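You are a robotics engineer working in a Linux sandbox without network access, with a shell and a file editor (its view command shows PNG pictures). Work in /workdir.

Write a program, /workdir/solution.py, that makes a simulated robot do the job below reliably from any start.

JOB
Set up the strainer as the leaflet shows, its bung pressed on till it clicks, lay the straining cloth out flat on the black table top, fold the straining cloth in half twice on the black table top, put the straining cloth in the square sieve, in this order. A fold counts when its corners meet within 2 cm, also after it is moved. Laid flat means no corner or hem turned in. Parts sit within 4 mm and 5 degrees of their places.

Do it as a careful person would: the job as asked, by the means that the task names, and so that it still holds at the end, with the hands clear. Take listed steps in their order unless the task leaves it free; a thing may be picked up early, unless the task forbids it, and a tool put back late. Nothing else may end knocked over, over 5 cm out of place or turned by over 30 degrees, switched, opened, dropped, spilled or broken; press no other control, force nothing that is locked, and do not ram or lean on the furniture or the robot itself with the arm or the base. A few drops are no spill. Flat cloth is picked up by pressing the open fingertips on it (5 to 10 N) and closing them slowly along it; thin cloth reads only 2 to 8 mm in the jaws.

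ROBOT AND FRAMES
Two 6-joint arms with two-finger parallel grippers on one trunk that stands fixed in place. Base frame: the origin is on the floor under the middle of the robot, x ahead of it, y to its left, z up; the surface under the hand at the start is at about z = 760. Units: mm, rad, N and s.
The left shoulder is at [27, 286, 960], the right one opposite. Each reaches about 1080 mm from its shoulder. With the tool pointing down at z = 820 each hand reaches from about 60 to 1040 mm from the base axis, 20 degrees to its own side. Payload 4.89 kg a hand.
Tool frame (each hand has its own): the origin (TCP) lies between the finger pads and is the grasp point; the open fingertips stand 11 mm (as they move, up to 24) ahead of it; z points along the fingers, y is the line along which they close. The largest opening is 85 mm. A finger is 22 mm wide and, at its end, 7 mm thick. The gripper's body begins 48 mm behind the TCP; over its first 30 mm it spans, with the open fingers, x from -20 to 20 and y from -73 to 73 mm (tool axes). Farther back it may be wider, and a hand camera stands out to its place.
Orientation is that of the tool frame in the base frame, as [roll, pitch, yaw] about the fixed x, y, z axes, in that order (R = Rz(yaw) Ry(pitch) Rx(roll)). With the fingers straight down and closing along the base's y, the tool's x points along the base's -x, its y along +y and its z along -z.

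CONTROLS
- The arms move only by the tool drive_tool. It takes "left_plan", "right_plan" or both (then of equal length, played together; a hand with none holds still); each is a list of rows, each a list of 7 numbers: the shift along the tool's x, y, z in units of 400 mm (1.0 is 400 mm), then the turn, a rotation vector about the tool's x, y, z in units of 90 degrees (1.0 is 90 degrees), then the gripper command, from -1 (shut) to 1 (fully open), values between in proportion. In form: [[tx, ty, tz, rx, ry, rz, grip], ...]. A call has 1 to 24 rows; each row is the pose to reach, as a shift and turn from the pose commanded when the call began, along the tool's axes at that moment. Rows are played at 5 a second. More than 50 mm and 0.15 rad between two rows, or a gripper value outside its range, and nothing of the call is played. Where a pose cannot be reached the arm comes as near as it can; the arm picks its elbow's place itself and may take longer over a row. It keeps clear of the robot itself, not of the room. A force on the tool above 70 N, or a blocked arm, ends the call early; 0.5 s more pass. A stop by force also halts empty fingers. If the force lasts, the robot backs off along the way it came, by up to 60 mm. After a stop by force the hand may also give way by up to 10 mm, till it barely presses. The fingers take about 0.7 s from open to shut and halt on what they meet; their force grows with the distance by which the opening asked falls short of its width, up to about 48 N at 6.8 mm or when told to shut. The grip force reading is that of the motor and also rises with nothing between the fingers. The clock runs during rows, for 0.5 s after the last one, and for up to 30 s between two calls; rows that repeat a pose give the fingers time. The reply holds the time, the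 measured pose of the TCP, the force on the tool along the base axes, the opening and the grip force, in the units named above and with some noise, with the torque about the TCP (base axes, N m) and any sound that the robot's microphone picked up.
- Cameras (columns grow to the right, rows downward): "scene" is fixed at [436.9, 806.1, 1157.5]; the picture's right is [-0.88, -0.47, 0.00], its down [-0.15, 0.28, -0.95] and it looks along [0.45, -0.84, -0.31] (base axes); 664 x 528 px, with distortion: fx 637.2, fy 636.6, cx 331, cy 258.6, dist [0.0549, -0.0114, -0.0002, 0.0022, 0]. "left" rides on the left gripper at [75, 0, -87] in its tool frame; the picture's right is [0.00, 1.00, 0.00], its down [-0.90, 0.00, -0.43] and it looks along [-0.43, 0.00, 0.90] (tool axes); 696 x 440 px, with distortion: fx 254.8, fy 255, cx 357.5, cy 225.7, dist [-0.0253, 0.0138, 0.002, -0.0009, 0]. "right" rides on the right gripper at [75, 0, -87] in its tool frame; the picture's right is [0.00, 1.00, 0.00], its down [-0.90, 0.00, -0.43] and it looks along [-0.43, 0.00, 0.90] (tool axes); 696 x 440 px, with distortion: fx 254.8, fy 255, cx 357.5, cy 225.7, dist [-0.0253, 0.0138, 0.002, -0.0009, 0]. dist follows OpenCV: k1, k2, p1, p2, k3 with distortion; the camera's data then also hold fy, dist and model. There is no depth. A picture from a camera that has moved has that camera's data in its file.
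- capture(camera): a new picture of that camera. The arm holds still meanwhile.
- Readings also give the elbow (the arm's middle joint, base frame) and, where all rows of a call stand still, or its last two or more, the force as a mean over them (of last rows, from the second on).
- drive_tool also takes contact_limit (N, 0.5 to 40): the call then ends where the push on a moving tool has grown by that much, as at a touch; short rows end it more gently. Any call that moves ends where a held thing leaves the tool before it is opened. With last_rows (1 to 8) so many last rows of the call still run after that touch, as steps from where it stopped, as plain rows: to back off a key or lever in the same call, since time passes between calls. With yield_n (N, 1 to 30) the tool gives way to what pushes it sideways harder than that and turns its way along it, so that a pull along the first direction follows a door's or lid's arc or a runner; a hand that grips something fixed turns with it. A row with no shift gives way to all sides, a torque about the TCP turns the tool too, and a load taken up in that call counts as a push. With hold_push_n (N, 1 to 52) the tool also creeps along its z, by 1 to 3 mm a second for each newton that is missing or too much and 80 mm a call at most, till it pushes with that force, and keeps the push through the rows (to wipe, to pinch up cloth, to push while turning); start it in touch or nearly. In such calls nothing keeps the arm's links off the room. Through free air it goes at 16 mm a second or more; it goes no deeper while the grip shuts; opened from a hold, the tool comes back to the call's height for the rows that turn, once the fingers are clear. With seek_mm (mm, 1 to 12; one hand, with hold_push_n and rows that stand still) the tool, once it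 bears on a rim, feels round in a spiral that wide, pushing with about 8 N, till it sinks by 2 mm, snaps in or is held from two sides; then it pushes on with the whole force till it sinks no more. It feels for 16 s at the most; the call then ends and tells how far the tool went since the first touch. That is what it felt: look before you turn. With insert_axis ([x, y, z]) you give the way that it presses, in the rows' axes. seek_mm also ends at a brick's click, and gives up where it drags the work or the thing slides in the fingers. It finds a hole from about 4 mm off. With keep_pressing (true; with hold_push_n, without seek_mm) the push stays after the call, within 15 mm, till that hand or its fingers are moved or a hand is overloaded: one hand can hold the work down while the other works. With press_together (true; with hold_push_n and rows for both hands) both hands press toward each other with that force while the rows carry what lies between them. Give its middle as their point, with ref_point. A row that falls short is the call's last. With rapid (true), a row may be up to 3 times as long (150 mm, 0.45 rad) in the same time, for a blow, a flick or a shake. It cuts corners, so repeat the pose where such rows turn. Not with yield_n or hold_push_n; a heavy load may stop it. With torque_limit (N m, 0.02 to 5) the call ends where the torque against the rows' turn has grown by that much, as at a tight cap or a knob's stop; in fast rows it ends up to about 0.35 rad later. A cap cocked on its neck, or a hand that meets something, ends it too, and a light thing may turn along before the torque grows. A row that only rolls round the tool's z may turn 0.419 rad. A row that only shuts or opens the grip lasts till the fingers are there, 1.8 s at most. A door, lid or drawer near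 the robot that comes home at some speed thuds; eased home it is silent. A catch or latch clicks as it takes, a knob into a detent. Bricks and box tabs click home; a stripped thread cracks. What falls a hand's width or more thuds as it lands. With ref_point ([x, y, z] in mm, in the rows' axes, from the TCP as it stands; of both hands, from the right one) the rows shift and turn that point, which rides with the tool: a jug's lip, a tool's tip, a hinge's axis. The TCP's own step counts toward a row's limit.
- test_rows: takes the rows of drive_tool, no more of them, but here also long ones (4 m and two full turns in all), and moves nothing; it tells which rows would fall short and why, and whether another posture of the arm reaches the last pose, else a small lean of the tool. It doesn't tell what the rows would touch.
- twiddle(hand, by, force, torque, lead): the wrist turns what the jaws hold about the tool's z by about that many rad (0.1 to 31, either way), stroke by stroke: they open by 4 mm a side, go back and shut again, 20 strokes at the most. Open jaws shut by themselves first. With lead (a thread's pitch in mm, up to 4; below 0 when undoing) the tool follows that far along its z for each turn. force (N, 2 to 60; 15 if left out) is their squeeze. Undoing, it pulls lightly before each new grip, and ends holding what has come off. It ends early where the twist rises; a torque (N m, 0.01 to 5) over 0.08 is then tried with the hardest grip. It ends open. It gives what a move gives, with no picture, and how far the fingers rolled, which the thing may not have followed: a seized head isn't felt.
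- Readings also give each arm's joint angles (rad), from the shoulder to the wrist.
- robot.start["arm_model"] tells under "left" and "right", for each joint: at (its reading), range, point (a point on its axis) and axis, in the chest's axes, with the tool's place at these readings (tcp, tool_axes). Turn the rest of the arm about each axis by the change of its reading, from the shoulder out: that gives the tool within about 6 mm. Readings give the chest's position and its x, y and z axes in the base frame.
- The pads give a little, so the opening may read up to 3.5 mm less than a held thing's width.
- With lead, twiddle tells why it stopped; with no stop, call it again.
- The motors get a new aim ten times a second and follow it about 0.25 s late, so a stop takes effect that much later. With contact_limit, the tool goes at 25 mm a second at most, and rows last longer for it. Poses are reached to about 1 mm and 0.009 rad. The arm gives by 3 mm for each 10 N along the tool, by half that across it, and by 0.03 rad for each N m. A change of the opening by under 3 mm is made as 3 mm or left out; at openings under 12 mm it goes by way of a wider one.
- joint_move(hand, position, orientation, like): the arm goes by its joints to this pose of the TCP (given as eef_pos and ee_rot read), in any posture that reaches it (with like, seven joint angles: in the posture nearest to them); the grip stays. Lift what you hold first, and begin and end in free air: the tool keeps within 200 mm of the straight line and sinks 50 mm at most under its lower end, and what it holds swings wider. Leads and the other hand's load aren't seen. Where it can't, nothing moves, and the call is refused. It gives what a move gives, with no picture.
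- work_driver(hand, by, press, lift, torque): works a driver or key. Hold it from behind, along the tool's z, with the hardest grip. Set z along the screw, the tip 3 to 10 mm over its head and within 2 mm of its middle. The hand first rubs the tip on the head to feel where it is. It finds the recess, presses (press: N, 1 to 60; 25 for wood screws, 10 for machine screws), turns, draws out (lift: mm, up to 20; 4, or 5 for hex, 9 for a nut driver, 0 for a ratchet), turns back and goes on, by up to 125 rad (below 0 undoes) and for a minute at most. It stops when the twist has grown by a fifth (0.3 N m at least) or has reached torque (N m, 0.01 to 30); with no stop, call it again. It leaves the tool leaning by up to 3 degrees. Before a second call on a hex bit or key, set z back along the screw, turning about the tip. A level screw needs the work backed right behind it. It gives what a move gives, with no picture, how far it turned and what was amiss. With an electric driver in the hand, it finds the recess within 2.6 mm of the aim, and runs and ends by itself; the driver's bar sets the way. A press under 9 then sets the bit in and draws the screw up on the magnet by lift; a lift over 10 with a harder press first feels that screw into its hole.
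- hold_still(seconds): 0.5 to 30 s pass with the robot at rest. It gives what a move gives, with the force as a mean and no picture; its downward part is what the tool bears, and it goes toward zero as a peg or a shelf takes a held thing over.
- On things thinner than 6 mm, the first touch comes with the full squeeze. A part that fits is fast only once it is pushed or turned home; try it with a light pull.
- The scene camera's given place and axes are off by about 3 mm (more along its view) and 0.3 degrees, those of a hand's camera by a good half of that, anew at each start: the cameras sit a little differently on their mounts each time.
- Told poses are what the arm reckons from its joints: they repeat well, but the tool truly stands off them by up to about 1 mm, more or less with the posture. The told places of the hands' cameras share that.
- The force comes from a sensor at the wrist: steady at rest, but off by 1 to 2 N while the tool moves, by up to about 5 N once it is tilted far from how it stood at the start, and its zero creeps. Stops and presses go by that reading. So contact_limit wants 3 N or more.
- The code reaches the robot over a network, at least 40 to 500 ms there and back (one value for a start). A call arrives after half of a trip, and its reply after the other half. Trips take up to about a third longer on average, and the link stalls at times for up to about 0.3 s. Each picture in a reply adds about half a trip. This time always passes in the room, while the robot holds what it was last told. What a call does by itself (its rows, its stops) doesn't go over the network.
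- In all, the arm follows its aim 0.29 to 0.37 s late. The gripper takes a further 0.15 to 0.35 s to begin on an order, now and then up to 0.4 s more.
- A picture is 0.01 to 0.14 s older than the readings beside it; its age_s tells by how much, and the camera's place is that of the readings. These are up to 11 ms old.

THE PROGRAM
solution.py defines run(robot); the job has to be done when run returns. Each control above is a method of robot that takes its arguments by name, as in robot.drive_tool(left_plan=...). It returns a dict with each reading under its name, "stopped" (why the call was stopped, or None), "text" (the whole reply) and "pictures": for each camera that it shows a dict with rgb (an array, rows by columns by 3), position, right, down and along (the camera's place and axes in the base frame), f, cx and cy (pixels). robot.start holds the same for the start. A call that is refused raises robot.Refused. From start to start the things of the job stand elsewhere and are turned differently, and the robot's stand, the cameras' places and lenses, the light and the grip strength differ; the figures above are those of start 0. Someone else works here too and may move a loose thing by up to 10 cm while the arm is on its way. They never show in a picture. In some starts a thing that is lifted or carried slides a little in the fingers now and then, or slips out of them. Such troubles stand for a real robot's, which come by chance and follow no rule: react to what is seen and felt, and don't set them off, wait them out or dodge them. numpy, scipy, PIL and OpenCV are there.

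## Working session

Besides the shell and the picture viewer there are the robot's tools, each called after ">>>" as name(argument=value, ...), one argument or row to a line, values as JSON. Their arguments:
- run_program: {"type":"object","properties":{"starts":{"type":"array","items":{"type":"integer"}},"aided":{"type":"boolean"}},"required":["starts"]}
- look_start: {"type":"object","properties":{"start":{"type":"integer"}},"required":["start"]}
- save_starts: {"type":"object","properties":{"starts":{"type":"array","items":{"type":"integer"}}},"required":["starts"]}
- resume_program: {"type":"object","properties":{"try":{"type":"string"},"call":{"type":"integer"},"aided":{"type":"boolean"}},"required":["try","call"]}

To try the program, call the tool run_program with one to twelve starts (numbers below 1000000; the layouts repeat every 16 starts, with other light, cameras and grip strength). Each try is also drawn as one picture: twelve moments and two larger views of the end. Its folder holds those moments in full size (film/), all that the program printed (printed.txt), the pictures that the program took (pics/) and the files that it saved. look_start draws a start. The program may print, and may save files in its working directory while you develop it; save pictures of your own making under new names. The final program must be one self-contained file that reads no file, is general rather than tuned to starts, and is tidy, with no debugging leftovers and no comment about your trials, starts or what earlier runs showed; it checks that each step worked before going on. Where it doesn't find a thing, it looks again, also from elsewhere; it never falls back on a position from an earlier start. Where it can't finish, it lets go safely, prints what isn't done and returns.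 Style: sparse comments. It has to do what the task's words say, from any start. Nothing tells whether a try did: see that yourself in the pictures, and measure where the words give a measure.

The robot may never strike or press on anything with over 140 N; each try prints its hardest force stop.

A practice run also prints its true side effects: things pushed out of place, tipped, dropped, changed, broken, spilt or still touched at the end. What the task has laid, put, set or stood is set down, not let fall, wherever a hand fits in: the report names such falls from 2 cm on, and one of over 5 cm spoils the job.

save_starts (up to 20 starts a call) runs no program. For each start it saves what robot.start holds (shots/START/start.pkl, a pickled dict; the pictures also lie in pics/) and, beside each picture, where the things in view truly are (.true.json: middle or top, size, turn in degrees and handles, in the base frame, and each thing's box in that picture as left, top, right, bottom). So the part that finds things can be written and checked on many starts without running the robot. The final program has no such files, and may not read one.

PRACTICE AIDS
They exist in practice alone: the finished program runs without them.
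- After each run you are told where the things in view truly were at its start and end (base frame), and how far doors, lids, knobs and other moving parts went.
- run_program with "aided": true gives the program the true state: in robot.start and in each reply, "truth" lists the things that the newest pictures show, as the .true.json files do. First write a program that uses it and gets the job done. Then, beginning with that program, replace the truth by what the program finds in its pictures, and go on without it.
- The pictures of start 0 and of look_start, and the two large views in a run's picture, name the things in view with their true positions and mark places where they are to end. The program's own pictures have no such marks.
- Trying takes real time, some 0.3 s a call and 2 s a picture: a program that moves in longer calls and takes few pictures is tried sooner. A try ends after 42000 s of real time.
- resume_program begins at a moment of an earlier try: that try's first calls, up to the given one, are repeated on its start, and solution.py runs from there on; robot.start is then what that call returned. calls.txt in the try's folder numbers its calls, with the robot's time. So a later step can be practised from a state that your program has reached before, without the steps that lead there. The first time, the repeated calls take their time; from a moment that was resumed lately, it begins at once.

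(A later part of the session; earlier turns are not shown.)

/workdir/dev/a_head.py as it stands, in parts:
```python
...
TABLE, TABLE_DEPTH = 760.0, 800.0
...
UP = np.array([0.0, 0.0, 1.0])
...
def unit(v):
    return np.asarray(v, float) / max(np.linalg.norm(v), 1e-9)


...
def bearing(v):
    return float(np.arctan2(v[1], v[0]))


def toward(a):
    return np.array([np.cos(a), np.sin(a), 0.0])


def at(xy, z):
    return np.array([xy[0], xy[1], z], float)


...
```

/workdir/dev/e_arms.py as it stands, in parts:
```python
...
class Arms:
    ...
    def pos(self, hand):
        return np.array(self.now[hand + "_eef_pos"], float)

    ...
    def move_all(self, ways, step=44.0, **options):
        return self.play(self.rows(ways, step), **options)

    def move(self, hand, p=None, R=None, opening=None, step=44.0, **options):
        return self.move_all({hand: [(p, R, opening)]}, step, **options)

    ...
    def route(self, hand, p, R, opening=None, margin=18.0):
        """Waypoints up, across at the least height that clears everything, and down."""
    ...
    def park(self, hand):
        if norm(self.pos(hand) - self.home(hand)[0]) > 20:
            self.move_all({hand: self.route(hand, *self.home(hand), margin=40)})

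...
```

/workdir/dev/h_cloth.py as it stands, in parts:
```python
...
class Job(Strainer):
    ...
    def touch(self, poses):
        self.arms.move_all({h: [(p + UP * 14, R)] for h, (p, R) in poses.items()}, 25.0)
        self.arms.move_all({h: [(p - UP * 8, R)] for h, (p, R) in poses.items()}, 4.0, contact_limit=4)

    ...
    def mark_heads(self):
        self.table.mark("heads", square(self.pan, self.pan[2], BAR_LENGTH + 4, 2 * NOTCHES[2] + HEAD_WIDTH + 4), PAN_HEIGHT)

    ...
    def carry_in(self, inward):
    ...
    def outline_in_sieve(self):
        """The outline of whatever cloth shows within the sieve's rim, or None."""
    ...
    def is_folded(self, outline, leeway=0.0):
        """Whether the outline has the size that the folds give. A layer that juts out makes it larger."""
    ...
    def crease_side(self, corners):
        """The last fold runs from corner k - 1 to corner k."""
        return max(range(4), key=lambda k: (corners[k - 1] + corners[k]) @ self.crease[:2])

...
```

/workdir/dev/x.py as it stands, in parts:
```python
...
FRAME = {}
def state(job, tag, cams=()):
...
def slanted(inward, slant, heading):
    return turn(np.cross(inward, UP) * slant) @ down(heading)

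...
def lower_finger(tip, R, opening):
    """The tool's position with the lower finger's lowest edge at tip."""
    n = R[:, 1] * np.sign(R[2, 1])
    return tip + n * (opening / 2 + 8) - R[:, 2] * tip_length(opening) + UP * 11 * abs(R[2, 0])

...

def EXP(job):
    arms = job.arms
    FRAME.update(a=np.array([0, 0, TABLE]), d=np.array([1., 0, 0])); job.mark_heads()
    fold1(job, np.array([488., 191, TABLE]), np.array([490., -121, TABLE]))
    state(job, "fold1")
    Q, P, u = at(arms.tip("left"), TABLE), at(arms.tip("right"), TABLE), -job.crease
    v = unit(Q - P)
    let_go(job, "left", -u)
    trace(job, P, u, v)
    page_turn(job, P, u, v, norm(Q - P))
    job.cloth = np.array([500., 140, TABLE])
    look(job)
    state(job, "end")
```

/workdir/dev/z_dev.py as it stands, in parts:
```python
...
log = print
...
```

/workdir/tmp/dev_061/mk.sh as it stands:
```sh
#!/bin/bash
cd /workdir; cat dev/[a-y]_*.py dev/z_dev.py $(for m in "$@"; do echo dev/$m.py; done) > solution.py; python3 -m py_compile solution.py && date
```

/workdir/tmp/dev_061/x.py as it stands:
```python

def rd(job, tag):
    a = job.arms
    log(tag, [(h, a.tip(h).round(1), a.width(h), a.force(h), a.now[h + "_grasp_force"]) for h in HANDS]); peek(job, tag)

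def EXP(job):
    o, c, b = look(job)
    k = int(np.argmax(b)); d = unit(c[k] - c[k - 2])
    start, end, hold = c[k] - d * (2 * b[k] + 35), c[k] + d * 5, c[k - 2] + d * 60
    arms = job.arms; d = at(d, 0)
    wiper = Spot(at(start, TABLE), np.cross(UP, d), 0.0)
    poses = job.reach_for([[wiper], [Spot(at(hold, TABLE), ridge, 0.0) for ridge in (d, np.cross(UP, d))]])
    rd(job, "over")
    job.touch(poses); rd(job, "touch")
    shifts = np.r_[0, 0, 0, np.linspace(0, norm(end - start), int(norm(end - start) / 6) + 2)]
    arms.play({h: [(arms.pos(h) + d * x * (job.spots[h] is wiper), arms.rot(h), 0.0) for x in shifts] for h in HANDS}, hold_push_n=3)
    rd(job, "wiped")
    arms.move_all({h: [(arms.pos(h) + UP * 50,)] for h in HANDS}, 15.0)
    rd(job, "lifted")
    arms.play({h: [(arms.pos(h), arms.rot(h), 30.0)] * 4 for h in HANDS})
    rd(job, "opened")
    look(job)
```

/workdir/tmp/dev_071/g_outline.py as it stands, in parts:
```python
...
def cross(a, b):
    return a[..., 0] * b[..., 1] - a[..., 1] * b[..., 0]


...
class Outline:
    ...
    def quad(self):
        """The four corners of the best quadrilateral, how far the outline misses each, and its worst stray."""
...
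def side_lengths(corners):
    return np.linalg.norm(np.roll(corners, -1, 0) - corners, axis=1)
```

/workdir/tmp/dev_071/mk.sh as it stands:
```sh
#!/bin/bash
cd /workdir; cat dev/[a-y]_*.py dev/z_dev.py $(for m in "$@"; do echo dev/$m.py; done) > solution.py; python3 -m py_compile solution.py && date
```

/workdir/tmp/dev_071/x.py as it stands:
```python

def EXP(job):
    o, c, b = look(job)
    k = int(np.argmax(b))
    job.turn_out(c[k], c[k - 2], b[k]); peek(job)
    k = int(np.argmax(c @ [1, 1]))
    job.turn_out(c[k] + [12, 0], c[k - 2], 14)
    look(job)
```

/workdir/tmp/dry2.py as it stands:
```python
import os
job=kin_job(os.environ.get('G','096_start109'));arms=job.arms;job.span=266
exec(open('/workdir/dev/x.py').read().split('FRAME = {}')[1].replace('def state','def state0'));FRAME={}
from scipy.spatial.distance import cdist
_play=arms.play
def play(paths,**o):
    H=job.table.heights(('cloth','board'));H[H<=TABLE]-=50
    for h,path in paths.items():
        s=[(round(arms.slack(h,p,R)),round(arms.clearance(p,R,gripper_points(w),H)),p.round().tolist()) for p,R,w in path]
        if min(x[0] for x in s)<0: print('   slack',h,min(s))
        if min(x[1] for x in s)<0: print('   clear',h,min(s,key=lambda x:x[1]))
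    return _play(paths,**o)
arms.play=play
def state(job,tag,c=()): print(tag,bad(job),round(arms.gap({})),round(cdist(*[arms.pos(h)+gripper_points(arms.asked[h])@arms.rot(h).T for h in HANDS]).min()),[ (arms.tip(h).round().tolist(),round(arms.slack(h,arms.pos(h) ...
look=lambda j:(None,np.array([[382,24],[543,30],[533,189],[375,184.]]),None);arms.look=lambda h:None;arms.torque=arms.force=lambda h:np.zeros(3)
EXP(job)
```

View /workdir/tmp/a.png

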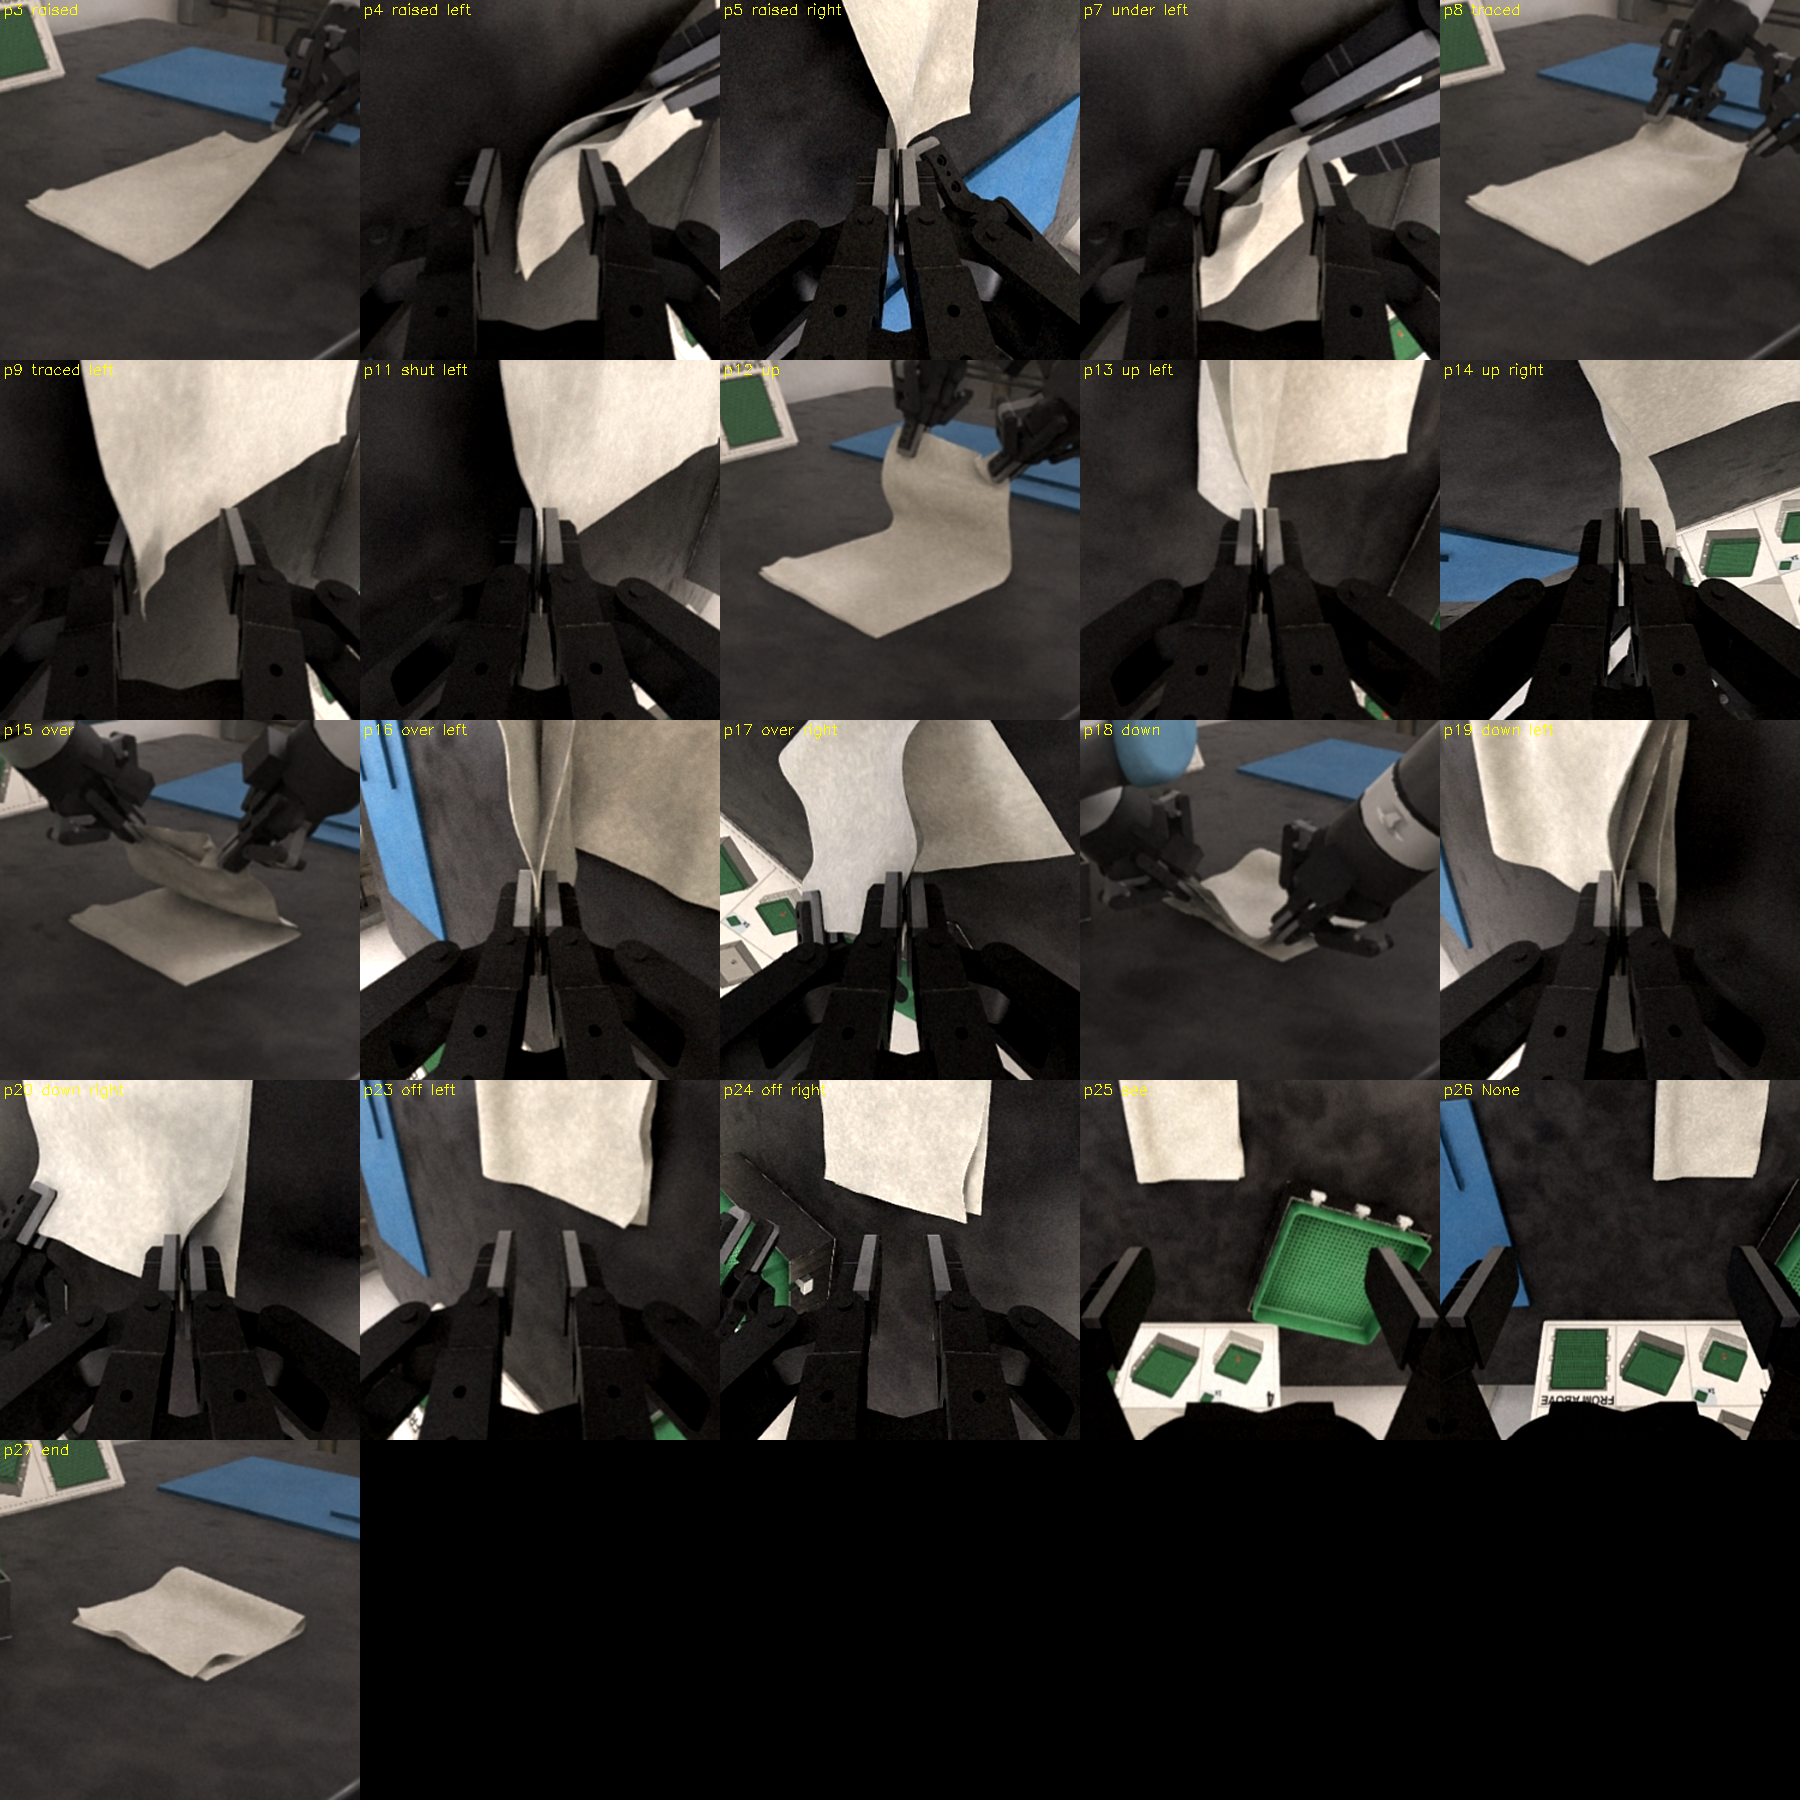

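```bash
cd /workdir; cp dev/x.py tmp/x_108.py; tail -3 runs/108_start109/calls.txt | cut -c1-150; sed -n 296,302p runs/108_start109/calls.txt | cut -c1-120
python3 - <<'E'
s=open('dev/x.py').read()
head=s.split('def EXP')[0]
new='''def scoop2(job, place, inward, opening=36.0, slide=36):
    arms = job.arms
    R = slanted(inward, 0.9, bearing(inward) - np.pi / 2)
    tip = place - inward * 12
    p = lower_finger(tip, R, opening)
    arms.park("right")
    arms.move_all({"left": arms.route("left", p + UP * 50, R, opening)})
    job.touch({"left": (p, R)})
    state(job, "touch", ["left"])
    arms.move("left", arms.pos("left") + UP * 0.8 + inward * slide, step=4.0)
    state(job, "slid", ["left"])
    tip = tip + inward * slide + UP * (arms.pos("left") - p)[2]
    arms.play({"left": [(lower_finger(tip, R, w0) + R[:, 0] * 0.3 * (k % 2) * (k < 5), R, w) for k, (w0, w) in enumerate(zip((36, 30, 23, 16, 8, 4, 4), (30, 23, 16, 0, 0, 0, 0)))]})
    state(job, "shut", ["left"])

def EXP(job):
    arms = job.arms
    FRAME.update(a=np.array([0, 0, TABLE]), d=np.array([1., 0, 0])); job.mark_heads()
    job.cloth = np.array([500., 140, TABLE]); job.crease = toward(-np.pi / 2); job.folds = 2
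    o, c, b = look(job)
    k = job.crease_side(c)
    along = at(unit(c[k] - c[k - 1]), 0); inward = np.cross(UP, along)
    scoop2(job, at((c[k - 1] + c[k]) / 2, TABLE), inward)
    job.carry_in(inward)
    o = job.outline_in_sieve()
    log("in sieve", side_lengths(o.quad()[0]).round(), job.is_folded(o))
    state(job, "end")
'''
open('dev/x.py','w').write(head+new)
s=open('tmp/dry2.py').read()
s=s.replace("[[382,24],[543,30],[533,189],[375,184.]]","[[418,71],[585,73],[576,233],[413,224.]]").replace("EXP(job)","job.outline_in_sieve=lambda:sys.exit()\nEXP(job)").replace("import os","import os,sys")
open('tmp/dry2.py','w').write(s)
E
dev/py < tmp/dry2.py; dev/mk.sh stdata m18 x
```

```text
336 596.2 s capture
337 596.3 s capture
338 596.9 s capture
296 549.6 s drive_tool
297 551.2 s hold_still
298 552.9 s drive_tool
299 554.4 s drive_tool
300 554.5 s capture
301 556.2 s drive_tool
302 558.9 s drive_tool
touch {} 234 315 [([501.0, 76.0, 776.0], 183), ([440.0, -460.0, 1019.0], 110)]
slid {} 265 347 [([501.0, 112.0, 777.0], 213), ([440.0, -460.0, 1019.0], 110)]
shut {} 261 343 [([501.0, 102.0, 764.0], 205), ([440.0, -460.0, 1019.0], 110)]
   clear left (265, -25, [696.0, 305.0, 845.0])
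   clear left (265, -28, [696.0, 305.0, 845.0])
   clear left (264, -24, [695.0, 302.0, 850.0])
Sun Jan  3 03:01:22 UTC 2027
```

>>> resume_program(
  try="108_start109",
  call=338,
  aided=true,
)

```text
start 109: the program ran to its end; ended at 644 s after 30 calls; force stops 0; side effects: none; picture: runs/109_start109/film.png
truly, at the start (base frame, mm): straining pan middle [719.0, 371.0, 790.0], turned -17.0 degrees; support bar middle [494.0, -309.0, 781.0], turned -85.0 degrees; support bar middle [540.0, -305.0, 781.0], turned -85.0 degrees; support bar middle [585.0, -301.0, 781.0], turned -85.0 degrees; square sieve middle [774.0, -347.0, 786.0], turned -131.0 degrees; drain bung middle [423.0, 261.0, 772.0], turned -119.0 degrees; straining cloth middle [659.0, 8.0, 782.0], its own corners [[626.0, -18.0, 761.0], [708.0, -55.0, 761.0], [724.0, 2.0, 818.0], [543.0, 118.0, 761.0]], 26% lying open; black table top top [675.0, 100.0, 760.0], turned 0.0 degrees; square sieve top [774.0, -347.0, 772.0], turned -131.0 degrees; sieve board middle [661.0, -294.0, 768.0], turned -85.0 degrees; aluminium guide bar middle [700.0, 630.0, 769.0], turned -2.0 degrees
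truly, at the end (base frame, mm): straining pan middle [719.0, 371.0, 790.0], turned -17.0 degrees; support bar middle [698.0, 305.0, 803.0], turned 163.0 degrees; support bar middle [720.0, 371.0, 803.0], turned -17.0 degrees; support bar middle [739.0, 438.0, 803.0], turned -17.0 degrees; square sieve middle [718.0, 371.0, 827.0], turned 163.0 degrees; straining cloth middle [720.0, 379.0, 816.0], its own corners [[809.0, 428.0, 814.0], [815.0, 424.0, 826.0], [819.0, 427.0, 814.0], [806.0, 433.0, 815.0]], 27% lying open; black table top top [675.0, 100.0, 760.0], turned 0.0 degrees; square sieve top [718.0, 371.0, 813.0], turned -17.0 degrees; aluminium guide bar middle [700.0, 630.0, 769.0], turned -2.0 degrees; sieve board middle [661.0, -294.0, 768.0], turned -85.0 degrees; strainer leaflet middle [979.0, 80.0, 893.0], turned -90.0 degrees
```

```bash
cd /workdir && dev/hp 300 4 touch,slid,shut,lifted,over,laid,end; grep truth runs/$(ls runs|tail -1)/log.txt | cut -c1-130
```

```text
109_start109
[3 598s p2] quad [[417.0, 72.0], [585.0, 73.0], [576.0, 233.0], [414.0, 224.0]] [168. 161. 163. 152.] [1. 5. 5. 8.] 7.6 0.259 0.0
[8 608s p3] RESULT touch [(36.0, 4.5, 18.8), (85.0, -0.6, 259.8)] [[572, 220, 1], [575, 222, 13], [573, 231, 1], [573, 219, 2]] gap 15
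[11 611s p5] RESULT slid [(36.4, 2.8, 19.2), (85.0, -0.6, 259.8)] [[575, 239, 1], [577, 242, 13], [576, 251, 1], [575, 239, 2]] gap 15
[14 613s p7] RESULT shut [(2.4, 4.3, 7.3), (85.0, -0.4, 259.8)] [[575, 242, 1], [577, 242, 13], [577, 251, 1], [576, 241, 2]] gap 15
[29 643s p12] box [ 6.2 12.2]
[29 643s p12] in sieve [158. 160. 161. 161.] False
[30 643s p13] RESULT end [(85.0, -0.4, 275.0), (85.0, 0.0, 259.8)] [[809, 428, 54], [815, 424, 66], [819, 427, 54], [806, 433, 55]] gap 16
[2 598s p1]    truth [[572, 220, 761], [575, 222, 773], [573, 231, 761], [573, 219, 762]] 779.0 0.25 [12 15 12  1]
[3 598s p2]    truth [[572, 220, 761], [575, 222, 773], [573, 231, 761], [573, 219, 762]] 779.0 0.25 [12 15 12  1]
[8 608s p3]    truth [[572, 220, 761], [575, 222, 773], [573, 231, 761], [573, 219, 762]] 779.0 0.25 [12 15 12  1]
[9 608s p4]    truth [[572, 220, 761], [575, 222, 773], [573, 231, 761], [573, 219, 762]] 779.0 0.25 [12 15 12  1]
[11 611s p5]    truth [[575, 239, 761], [577, 242, 773], [576, 251, 761], [575, 239, 762]] 781.0 0.25 [12 15 12  1]
[12 611s p6]    truth [[575, 239, 761], [577, 242, 773], [576, 251, 761], [575, 239, 762]] 781.0 0.25 [12 15 12  1]
[14 613s p7]    truth [[575, 242, 761], [577, 242, 773], [577, 251, 761], [576, 241, 762]] 779.0 0.26 [12 15 10  1]
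[15 613s p8]    truth [[575, 242, 761], [577, 242, 773], [577, 251, 761], [576, 241, 762]] 779.0 0.26 [12 15 10  1]
[17 618s p9]    truth [[553, 158, 782], [571, 192, 788], [569, 166, 783], [558, 164, 780]] 942.0 0.07 [38 26 11  8]
[21 626s p10]    truth [[813, 508, 879], [838, 530, 886], [829, 507, 880], [820, 512, 877]] 1041.0 0.07 [34 25 10  8]
[24 636s p11]    truth [[809, 429, 814], [815, 424, 826], [819, 428, 814], [806, 433, 815]] 834.0 0.26 [14 13 13  5]
[29 643s p12]    truth [[809, 428, 814], [815, 424, 826], [819, 427, 814], [806, 433, 815]] 829.0 0.27 [14 13 14  5]
[30 643s p13]    truth [[809, 428, 814], [815, 424, 826], [819, 427, 814], [806, 433, 815]] 829.0 0.27 [14 13 14  5]
```

View /workdir/tmp/a.png

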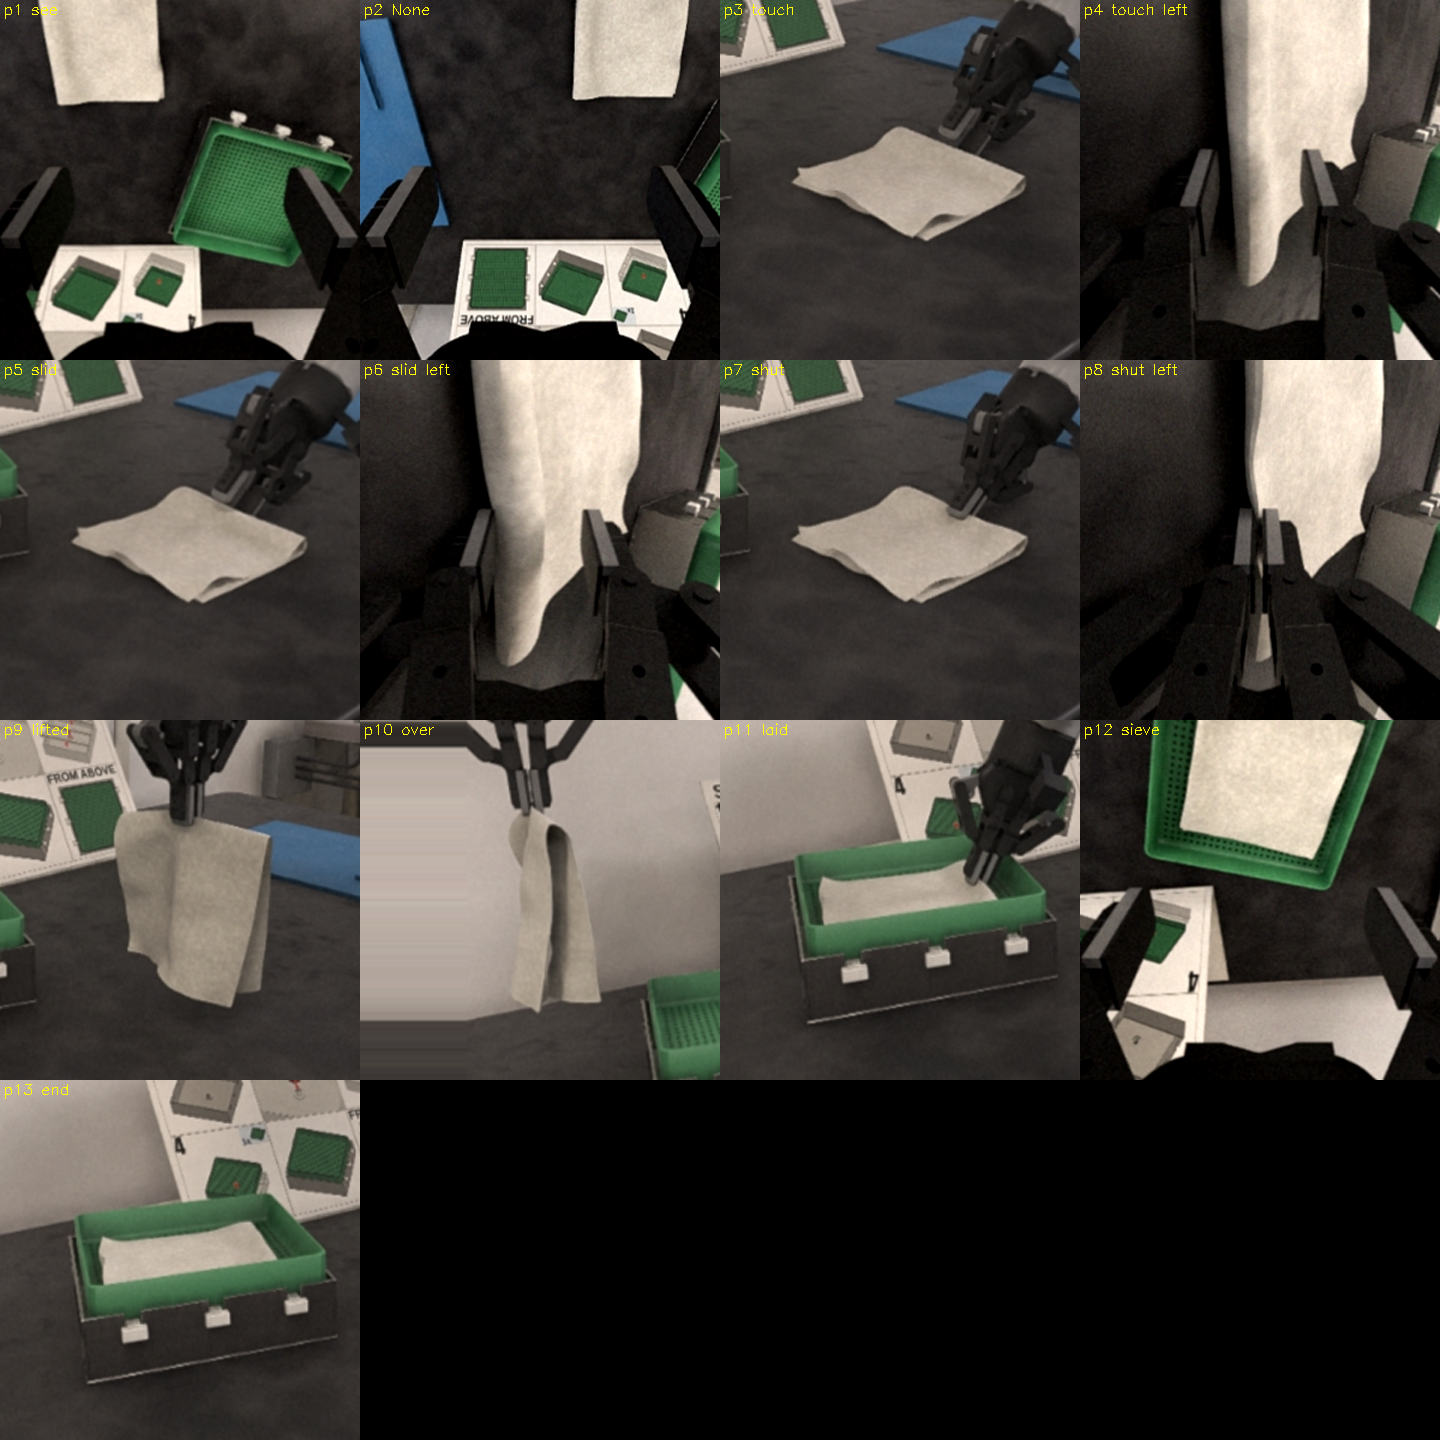

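```bash
cd /workdir; cp dev/x.py tmp/x_109.py; cp dev/h_cloth.py tmp/h_cloth_107.py; cat dev/g_outline.py; cat dev/d_table.py; ls runs/*/state.pkl | sed 's/runs.//;s/.state.pkl//' | awk -F'start' '{print $2%16, $0}' | sort -n | awk '{a[$1]=a[$1]" "$2} END{for(k in a) print k, a[k]}' | sort -n; sed -n 120,137p dev/t.py
```

```text
# ---------------------------------------------------------------- the cloth in pictures

def fit_line(points):
    """A point on the line through points, and its direction from the first to the last."""
    middle = points.mean(0)
    d = np.linalg.svd(points - middle, full_matrices=False)[2][0]
    return middle, d * np.sign(d @ (points[-1] - points[0]))


def cross(a, b):
    return a[..., 0] * b[..., 1] - a[..., 1] * b[..., 0]


def crossing(a, b):
    return a[0] + a[1] * cross(b[0] - a[0], b[1]) / (cross(a[1], b[1]) or 1e-9)


class Corner:
    """A point of the outline where it turns sharply, and how much it looks like one of the cloth's own corners."""

    def __init__(self, outline, index):
        self.index = index
        runs = [outline.stretch(index, index + s * 160) for s in (1, -1)]
        lines = [fit_line(run[3:20]) for run in runs]
        self.tip, self.blunt = outline.points[index], norm(crossing(*lines) - outline.points[index])
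        if self.blunt < 12:
            self.tip = (self.tip + crossing(*lines)) / 2
        self.angle = np.degrees(np.arccos(np.clip(lines[0][1] @ lines[1][1], -1, 1)))
        self.hems = [at(d, 0) for _, d in lines]
        self.inward = unit(sum(self.hems))
        self.straight = []
        for run, (middle, d) in zip(runs, lines):
            off = np.abs(cross(run - middle, d)) - 0.08 * np.linalg.norm(run - self.tip, axis=1)
            self.straight.append(outline.SPACING * (3 + np.argmax(np.r_[off[3:] > 1.5, True])))
        inside = self.tip + np.array([a * lines[0][1] + b * lines[1][1]
                                      for a in range(6, 50, 3) for b in range(6, 56 - a, 3)])
        inside = np.c_[inside, np.full(len(inside), TABLE + 2)]
        levels = [np.log(v.sample(v.grey, inside) + 10) for v in outline.views if v.sees(inside).all()]
        self.rough = np.mean([level.std() for level in levels]) if levels else 0.1
        self.quality = np.exp(-0.5 * ((self.angle - 90) / 16) ** 2 - max(self.blunt - 3, 0) / 8 - self.rough / 0.15)
        self.quality *= np.clip(min(self.straight) / 70, 0.4, 1)


class Outline:
    """The cloth's outline on a level, as evenly spaced points, anticlockwise."""

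    SPACING = 2.0

    def __init__(self, views, grid, blob, unknown):
        self.views = views
        contour = max(cv2.findContours(blob.astype(np.uint8), cv2.RETR_EXTERNAL, cv2.CHAIN_APPROX_NONE)[0], key=len)
        points = ndimage.gaussian_filter1d(grid.place(contour[:, 0, ::-1]), 1.0, axis=0, mode="wrap")
        self.area = cross(points, np.roll(points, -1, 0)).sum() / 2
        points, self.area = points[::int(np.sign(self.area))], abs(self.area)
        way = np.r_[0, np.cumsum(np.linalg.norm(np.diff(points, axis=0), axis=1))]
        self.points = np.stack([np.interp(np.arange(0, way[-1], self.SPACING), way, c) for c in points.T], 1)
        self.cut = grid.value(morph(unknown, cv2.MORPH_DILATE, 3), self.points, True)
        self.middle = (self.points.min(0) + self.points.max(0)) / 2

    @classmethod
    def find(cls, views, zones, masks, near, z=TABLE + 2):
        grid = Grid(near[:2] - 450, near[:2] + 450, 1.25)
        plane = grid.plane(z)
        seen = np.array([v.sample((zone & (v.clear > 0)).astype(np.uint8) * 255, plane) > 250 for v, zone in zip(views, zones)])
        hit = np.array([v.sample(mask.astype(np.uint8) * 255, plane) > 127 for v, mask in zip(views, masks)])
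        found = blobs(morph((hit | ~seen).all(0) & seen.any(0), cv2.MORPH_OPEN, 1), 4000 / grid.step ** 2)
        return cls(views, grid, found[0], ~seen.any(0)) if found else None

    def stretch(self, first, last):
        return self.points[np.arange(first, last, 1 if last > first else -1) % len(self.points)]

    def corners(self):
        ahead, behind = (np.roll(self.points, s * 12, 0) - self.points for s in (-1, 1))
        inner = np.arctan2(cross(ahead, behind), (ahead * behind).sum(1)) % (2 * np.pi)
        sharpest = (inner == ndimage.minimum_filter1d(inner, 21, mode="wrap")) & (inner < np.radians(145))
        return [Corner(self, i) for i in np.flatnonzero(sharpest & ~ndimage.maximum_filter1d(self.cut, 15, mode="wrap"))]

    def hem(self, corner, sense):
        """The outline from a corner on, for as long as it runs without a kink."""
        run = self.stretch(corner.index, corner.index + sense * 165)
        heading = np.unwrap(np.arctan2(*(run[8:] - run[:-8]).T[::-1]))
        kink = np.abs(heading[8:] - heading[:-8]) > 0.5
        kink |= np.abs(heading[8:] - heading[4]) > 0.8
        kink[:6] = False
        return run[:10 + np.argmax(np.r_[kink, True])]

    def to_bulge(self, corner, rng):
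        """The outline from a corner to a place that stands well out to one side of it."""
        offsets = self.points - corner.tip
        score = np.abs(cross(offsets, unit(offsets.mean(0)))) + 25 * np.sign(cross(offsets, offsets.mean(0))) * rng.normal()
        score -= np.maximum(np.abs(np.linalg.norm(offsets, axis=1) - rng.uniform(170, 250)) - 30, 0)
        count = int(wrap(np.argmax(score) - corner.index, len(self.points)))
        return self.stretch(corner.index, corner.index + np.sign(count) * max(abs(count) + 13, 40))

    def steps(self, a, b):
        return int(wrap(b.index - a.index, len(self.points)))

    def between(self, a, b):
        """The outline's length between two corners, the shorter way round, and how far it strays from straight."""
        run = self.stretch(a.index, a.index + self.steps(a, b))
        return len(run) * self.SPACING, np.abs(cross(run - a.tip, unit(b.tip - a.tip))).max()

    def quad(self):
        """The four corners of the best quadrilateral, how far the outline misses each, and its worst stray."""
        box = cv2.boxPoints(cv2.minAreaRect(self.points.astype(np.float32)))
        box = box[np.argsort([bearing(c - box.mean(0)) for c in box])]
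        ends = [int(np.argmax(self.points @ (unit(c - box[k - 1]) + unit(c - box[(k + 1) % 4])))) for k, c in enumerate(box)]
        sides = [self.stretch(a, a + max((b - a) % len(self.points), 12)) for a, b in zip(ends, np.roll(ends, -1))]
        lines = [[fit_line(part) for part in (side[4:][:len(side) // 3 + 2], side[:-4][-len(side) // 3 - 2:])] for side in sides]
        corners = np.array([crossing(lines[k - 1][1], lines[k][0]) for k in range(4)])
        blunt = np.array([np.linalg.norm(self.points - c, axis=1).min() for c in corners])
        stray = max(np.abs(cross(side - corners[k], unit(corners[(k + 1) % 4] - corners[k]))).max() for k, side in enumerate(sides))
        return corners, blunt, stray


def side_lengths(corners):
    return np.linalg.norm(np.roll(corners, -1, 0) - corners, axis=1)

# ---------------------------------------------------------------- the table

class Table:
    """What stands where on the table, as a map of heights."""

    def __init__(self):
        self.grid = Grid((150, -800), (1250, 850), 3.0)
        self.top = np.zeros(self.grid.shape, bool)
        self.edge, self.things = 0.0, {}
        self.leaflet = np.zeros(self.grid.shape)

    def mark(self, name, corners, height):
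        self.things[name] = self.grid.polygon(corners), height

    def heights(self, without=(), margin=0.0):
        out = self.leaflet.copy()
        for name, (mask, height) in self.things.items():
            if name not in without:
                out = np.maximum(out, mask * height)
        if margin:
            out = cv2.dilate(out, disc(np.ceil(margin / self.grid.step)))
        return TABLE + out

    def bare(self, without=()):
        return self.top & (self.heights(without) <= TABLE)

    def room(self, without=()):
        """The distance from each cell to the nearest thing or edge."""
        return ndimage.distance_transform_edt(np.pad(self.bare(without), 1))[1:-1, 1:-1] * self.grid.step

    def zone(self, view, without=()):
        """The pixels in which only the table top, the cloth or the things named can show."""
        rows, cols = np.indices(view.grey.shape)
        px = np.dstack([cols, rows])[::2, ::2].astype(float)
        heights = self.heights(("cloth", *without), 6.0)
        ok = self.grid.value(morph(self.top, cv2.MORPH_ERODE, 1), view.on_plane(px, TABLE))
        for z in TABLE + np.array([0.5, 20, 40, 60, 84]):
            ok &= self.grid.value(heights, view.on_plane(px, z), 0) < z
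        return cv2.resize(ok.astype(np.uint8), view.grey.shape[::-1], interpolation=cv2.INTER_NEAREST) > 0

    def find_top(self, views):
        """The top ends toward the robot where the floor begins to show."""
        grid = self.grid
        floor = []
        for v in views:
            c = cv2.GaussianBlur(v.colour, (0, 0), 1.0)
            floor.append(((c[..., 0] - c[..., 2]) / (c.mean(2) + 10) > 0.17) & (v.tint(0) < 0.25))
        shows = np.zeros(grid.shape, bool)
        for v, mask in zip(views, floor):
            shows |= common_mask([v], [mask], grid, TABLE)
        shows = morph(shows, cv2.MORPH_OPEN, 2)
        x, y = grid.xy[:, 0, 0], grid.xy[0, :, 1]
        middle = np.abs(y - 50) < 400
        rows = np.flatnonzero((shows[:, middle].mean(1) > 0.3) & (x < 560))
        if not len(rows):
            return False
        band = np.abs(x - x[rows[-1]]) < 40
        ends = [(y[j], x[np.flatnonzero(shows[:, j] & band)[-1]]) for j in np.flatnonzero(middle)
                if (shows[:, j] & band).any()]
        ends = np.array(ends)
        line = least_squares(lambda k: k[0] + k[1] * ends[:, 0] - ends[:, 1], [x[rows[-1]], 0], loss="cauchy", f_scale=3).x
        self.top = grid.xy[..., 0] > line[0] + line[1] * grid.xy[..., 1] + 4
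        self.top &= grid.xy[..., 0] < line[0] + TABLE_DEPTH
        self.edge = line[0]
        return True

    def trim_top(self):
        """Sideways, only the stretch that things stand on is known to be table."""
        y = self.grid.xy[..., 1]
        taken = y[self.things["board"][0] | self.things["pan"][0]]
        self.top &= (y > taken.min()) & (y < taken.max() + 15)

    def find_board(self, views):
        grid = self.grid
        masks = [np.maximum(v.tint(2), v.tint(1)) > 0.1 for v in views]
        plane = grid.plane(TABLE + BOARD_HEIGHT)
        votes = sum((v.sample(v.tint(2), plane) > 0.12) * v.sees(plane) * 1.0 for v in views)
        blue = (votes > 0) & common_mask(views, [morph(m, cv2.MORPH_CLOSE, 8) for m in masks], grid, plane[0, 0, 2], 1)
        blue = morph(morph(blue & (grid.xy[..., 0] > grid.xy[self.top][:, 0].min()), cv2.MORPH_OPEN, 2), cv2.MORPH_CLOSE, 6)
        found = blobs(blue, 25000 / grid.step ** 2)
        if not found:
            return False
        self.mark("board", cv2.boxPoints(cv2.minAreaRect(grid.xy[found[0]].astype(np.float32))), RAIL_HEIGHT)
        return True

    def find_leaflet(self, views):
        """The leaflet's foot is the long straight step from the dark table to white paper."""
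        grid = self.grid
        plane = grid.plane(TABLE + 2)
        total, count = np.zeros(grid.shape, np.float32), np.zeros(grid.shape, np.float32)
        for v in views:
            level = np.log(v.sample(whiteness(v), plane) + 20)
            seen = morph(v.sees(plane), cv2.MORPH_ERODE, 3)
            total += np.clip(np.roll(level, -2, 0) - np.roll(level, 2, 0), 0, 0.7) * seen
            count += seen
        step = total / np.maximum(count, 1) * (grid.xy[..., 0] < grid.xy[self.top][:, 0].max() - 60)
        step *= grid.xy[..., 0] > 560
        best = (0.3, None, 0.0)
        for yaw in np.radians(np.arange(-20, 21, 1.0)):
            kernel = np.zeros((151, 151), np.float32)
            ends = 75 + np.outer([-1, 1], toward(yaw + np.pi / 2)[:2]) * 210 / grid.step
            cv2.line(kernel, *(tuple(int(round(16 * c)) for c in e[::-1]) for e in ends), 1.0, 1, shift=4)
            score = cv2.filter2D(step.astype(np.float32), -1, kernel / kernel.sum()) * (np.abs(grid.xy[..., 1] - 70) < 280)
            cell = np.unravel_index(np.argmax(score), grid.shape)
            if score[cell] > best[0]:
                best = score[cell], grid.place(cell), yaw
        if best[1] is None:
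            return False
        behind, aside = np.moveaxis((grid.xy - best[1]) @ turn(UP * best[2])[:2, :2], -1, 0)
        self.leaflet = np.clip(behind * 2.0 + 12, 0, 270) * ((behind > -4) & (np.abs(aside) < 222))
        return True

    def cloth_in(self, views):
        """The cloth's footprint on the map, or None."""
        masks = [cloth_mask(v, self.zone(v)) for v in views]
        found = blobs(morph(common_mask(views, masks, self.grid, TABLE + 4, 1), cv2.MORPH_OPEN, 1), 8000 / self.grid.step ** 2)
        return found[0] if found else None

0  045_start0 059_start32 086_start80
1  041_start1 071_start49 086_start81 096_start97
2  059_start34 071_start50 086_start82 096_start98
3  041_start3 043_start3 045_start3 086_start83
4  079_start68
5  041_start5 059_start37 071_start53 086_start85 089_start85 090_start85 091_start85 092_start85 093_start85 094_start85 095_start85
6  079_start70
7  071_start55
8  071_start56 079_start72
9  038_start9 039_start9 040_start9 042_start9 043_start9 045_start9 046_start9 047_start9 048_start9 049_start9 050_start9 051_start9 052_start9 053_start9 054_start9 055_start9 056_start9 057_start9 058_start9 079_start73 096_start105
10  043_start10 045_start10 096_start106
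11  041_start11 079_start75
12  041_start12 043_start12 045_start12 059_start44 060_start44 061_start44 062_start44 063_start44 064_start44 065_start44 066_start44 067_start44 068_start44 069_start44 070_start44 072_start44 073_start44 074_start44 075_start44 076_start44 077_start44 078_start44 080_start44 081_start44 082_start44 083_start44 084_start44 085_start44 096_start108
13  043_start13 096_start109 097_start109 098_start109 099_start109 100_start109 102_start109 103_start109 104_start109 105_start109 106_start109 107_start109 108_start109 109_start109
14  043_start14 045_start14 059_start46
15  059_start47 071_start63 079_start79 086_start95
        v=r[n];t=cloth_truth(v)
        if t is None: continue
        c=v.project(np.array(t['centre']))
        im=cv2.resize(cv2.getRectSubPix(bgr(v),(size,size),(float(c[0]),float(c[1]))),(px,px),interpolation=cv2.INTER_CUBIC);cv2.putText(im,f"p{n} {v.meta.get('tag')}",(3,14),0,.5,(0,255,255),1);ims.append(im)
    mont(ims,out,cols,1)
def tipcrops(d,ns,size=130,px=260,cols=5,out='/workdir/tmp/a.png'):
    r=Run(d);ims=[]
    for n in ns:
        v=r[n];t=cloth_truth(v);K=np.array(t['own_corners']);c=v.project(K.mean(0))
        im=cv2.resize(cv2.getRectSubPix(bgr(v),(size,size),(float(c[0]),float(c[1]))),(px,px),interpolation=cv2.INTER_CUBIC)
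        for i,k in enumerate(K):
            p=(v.project(k)-c)*px/size+px/2;dots(im,p,(0,0,255),2);cv2.putText(im,str(i),(int(p[0])+3,int(p[1])-3),0,.4,(255,0,0),1)
        cv2.putText(im,f"p{n} {v.meta.get('tag')}",(3,14),0,.5,(0,255,255),1);ims.append(im)
    mont(ims,out,cols,1)
log=print
LAYOUTS={0:'086_start80',1:'086_start81',2:'086_start82',3:'086_start83',4:'079_start68',5:'086_start85',6:'079_start70',7:'071_start55',8:'079_start72',9:'079_start73',11:'079_start75',12:'084_start44',14:'059_start46',15:'086_start95'}
def peek(*a): return None
tip_log=corner_views=peek
```

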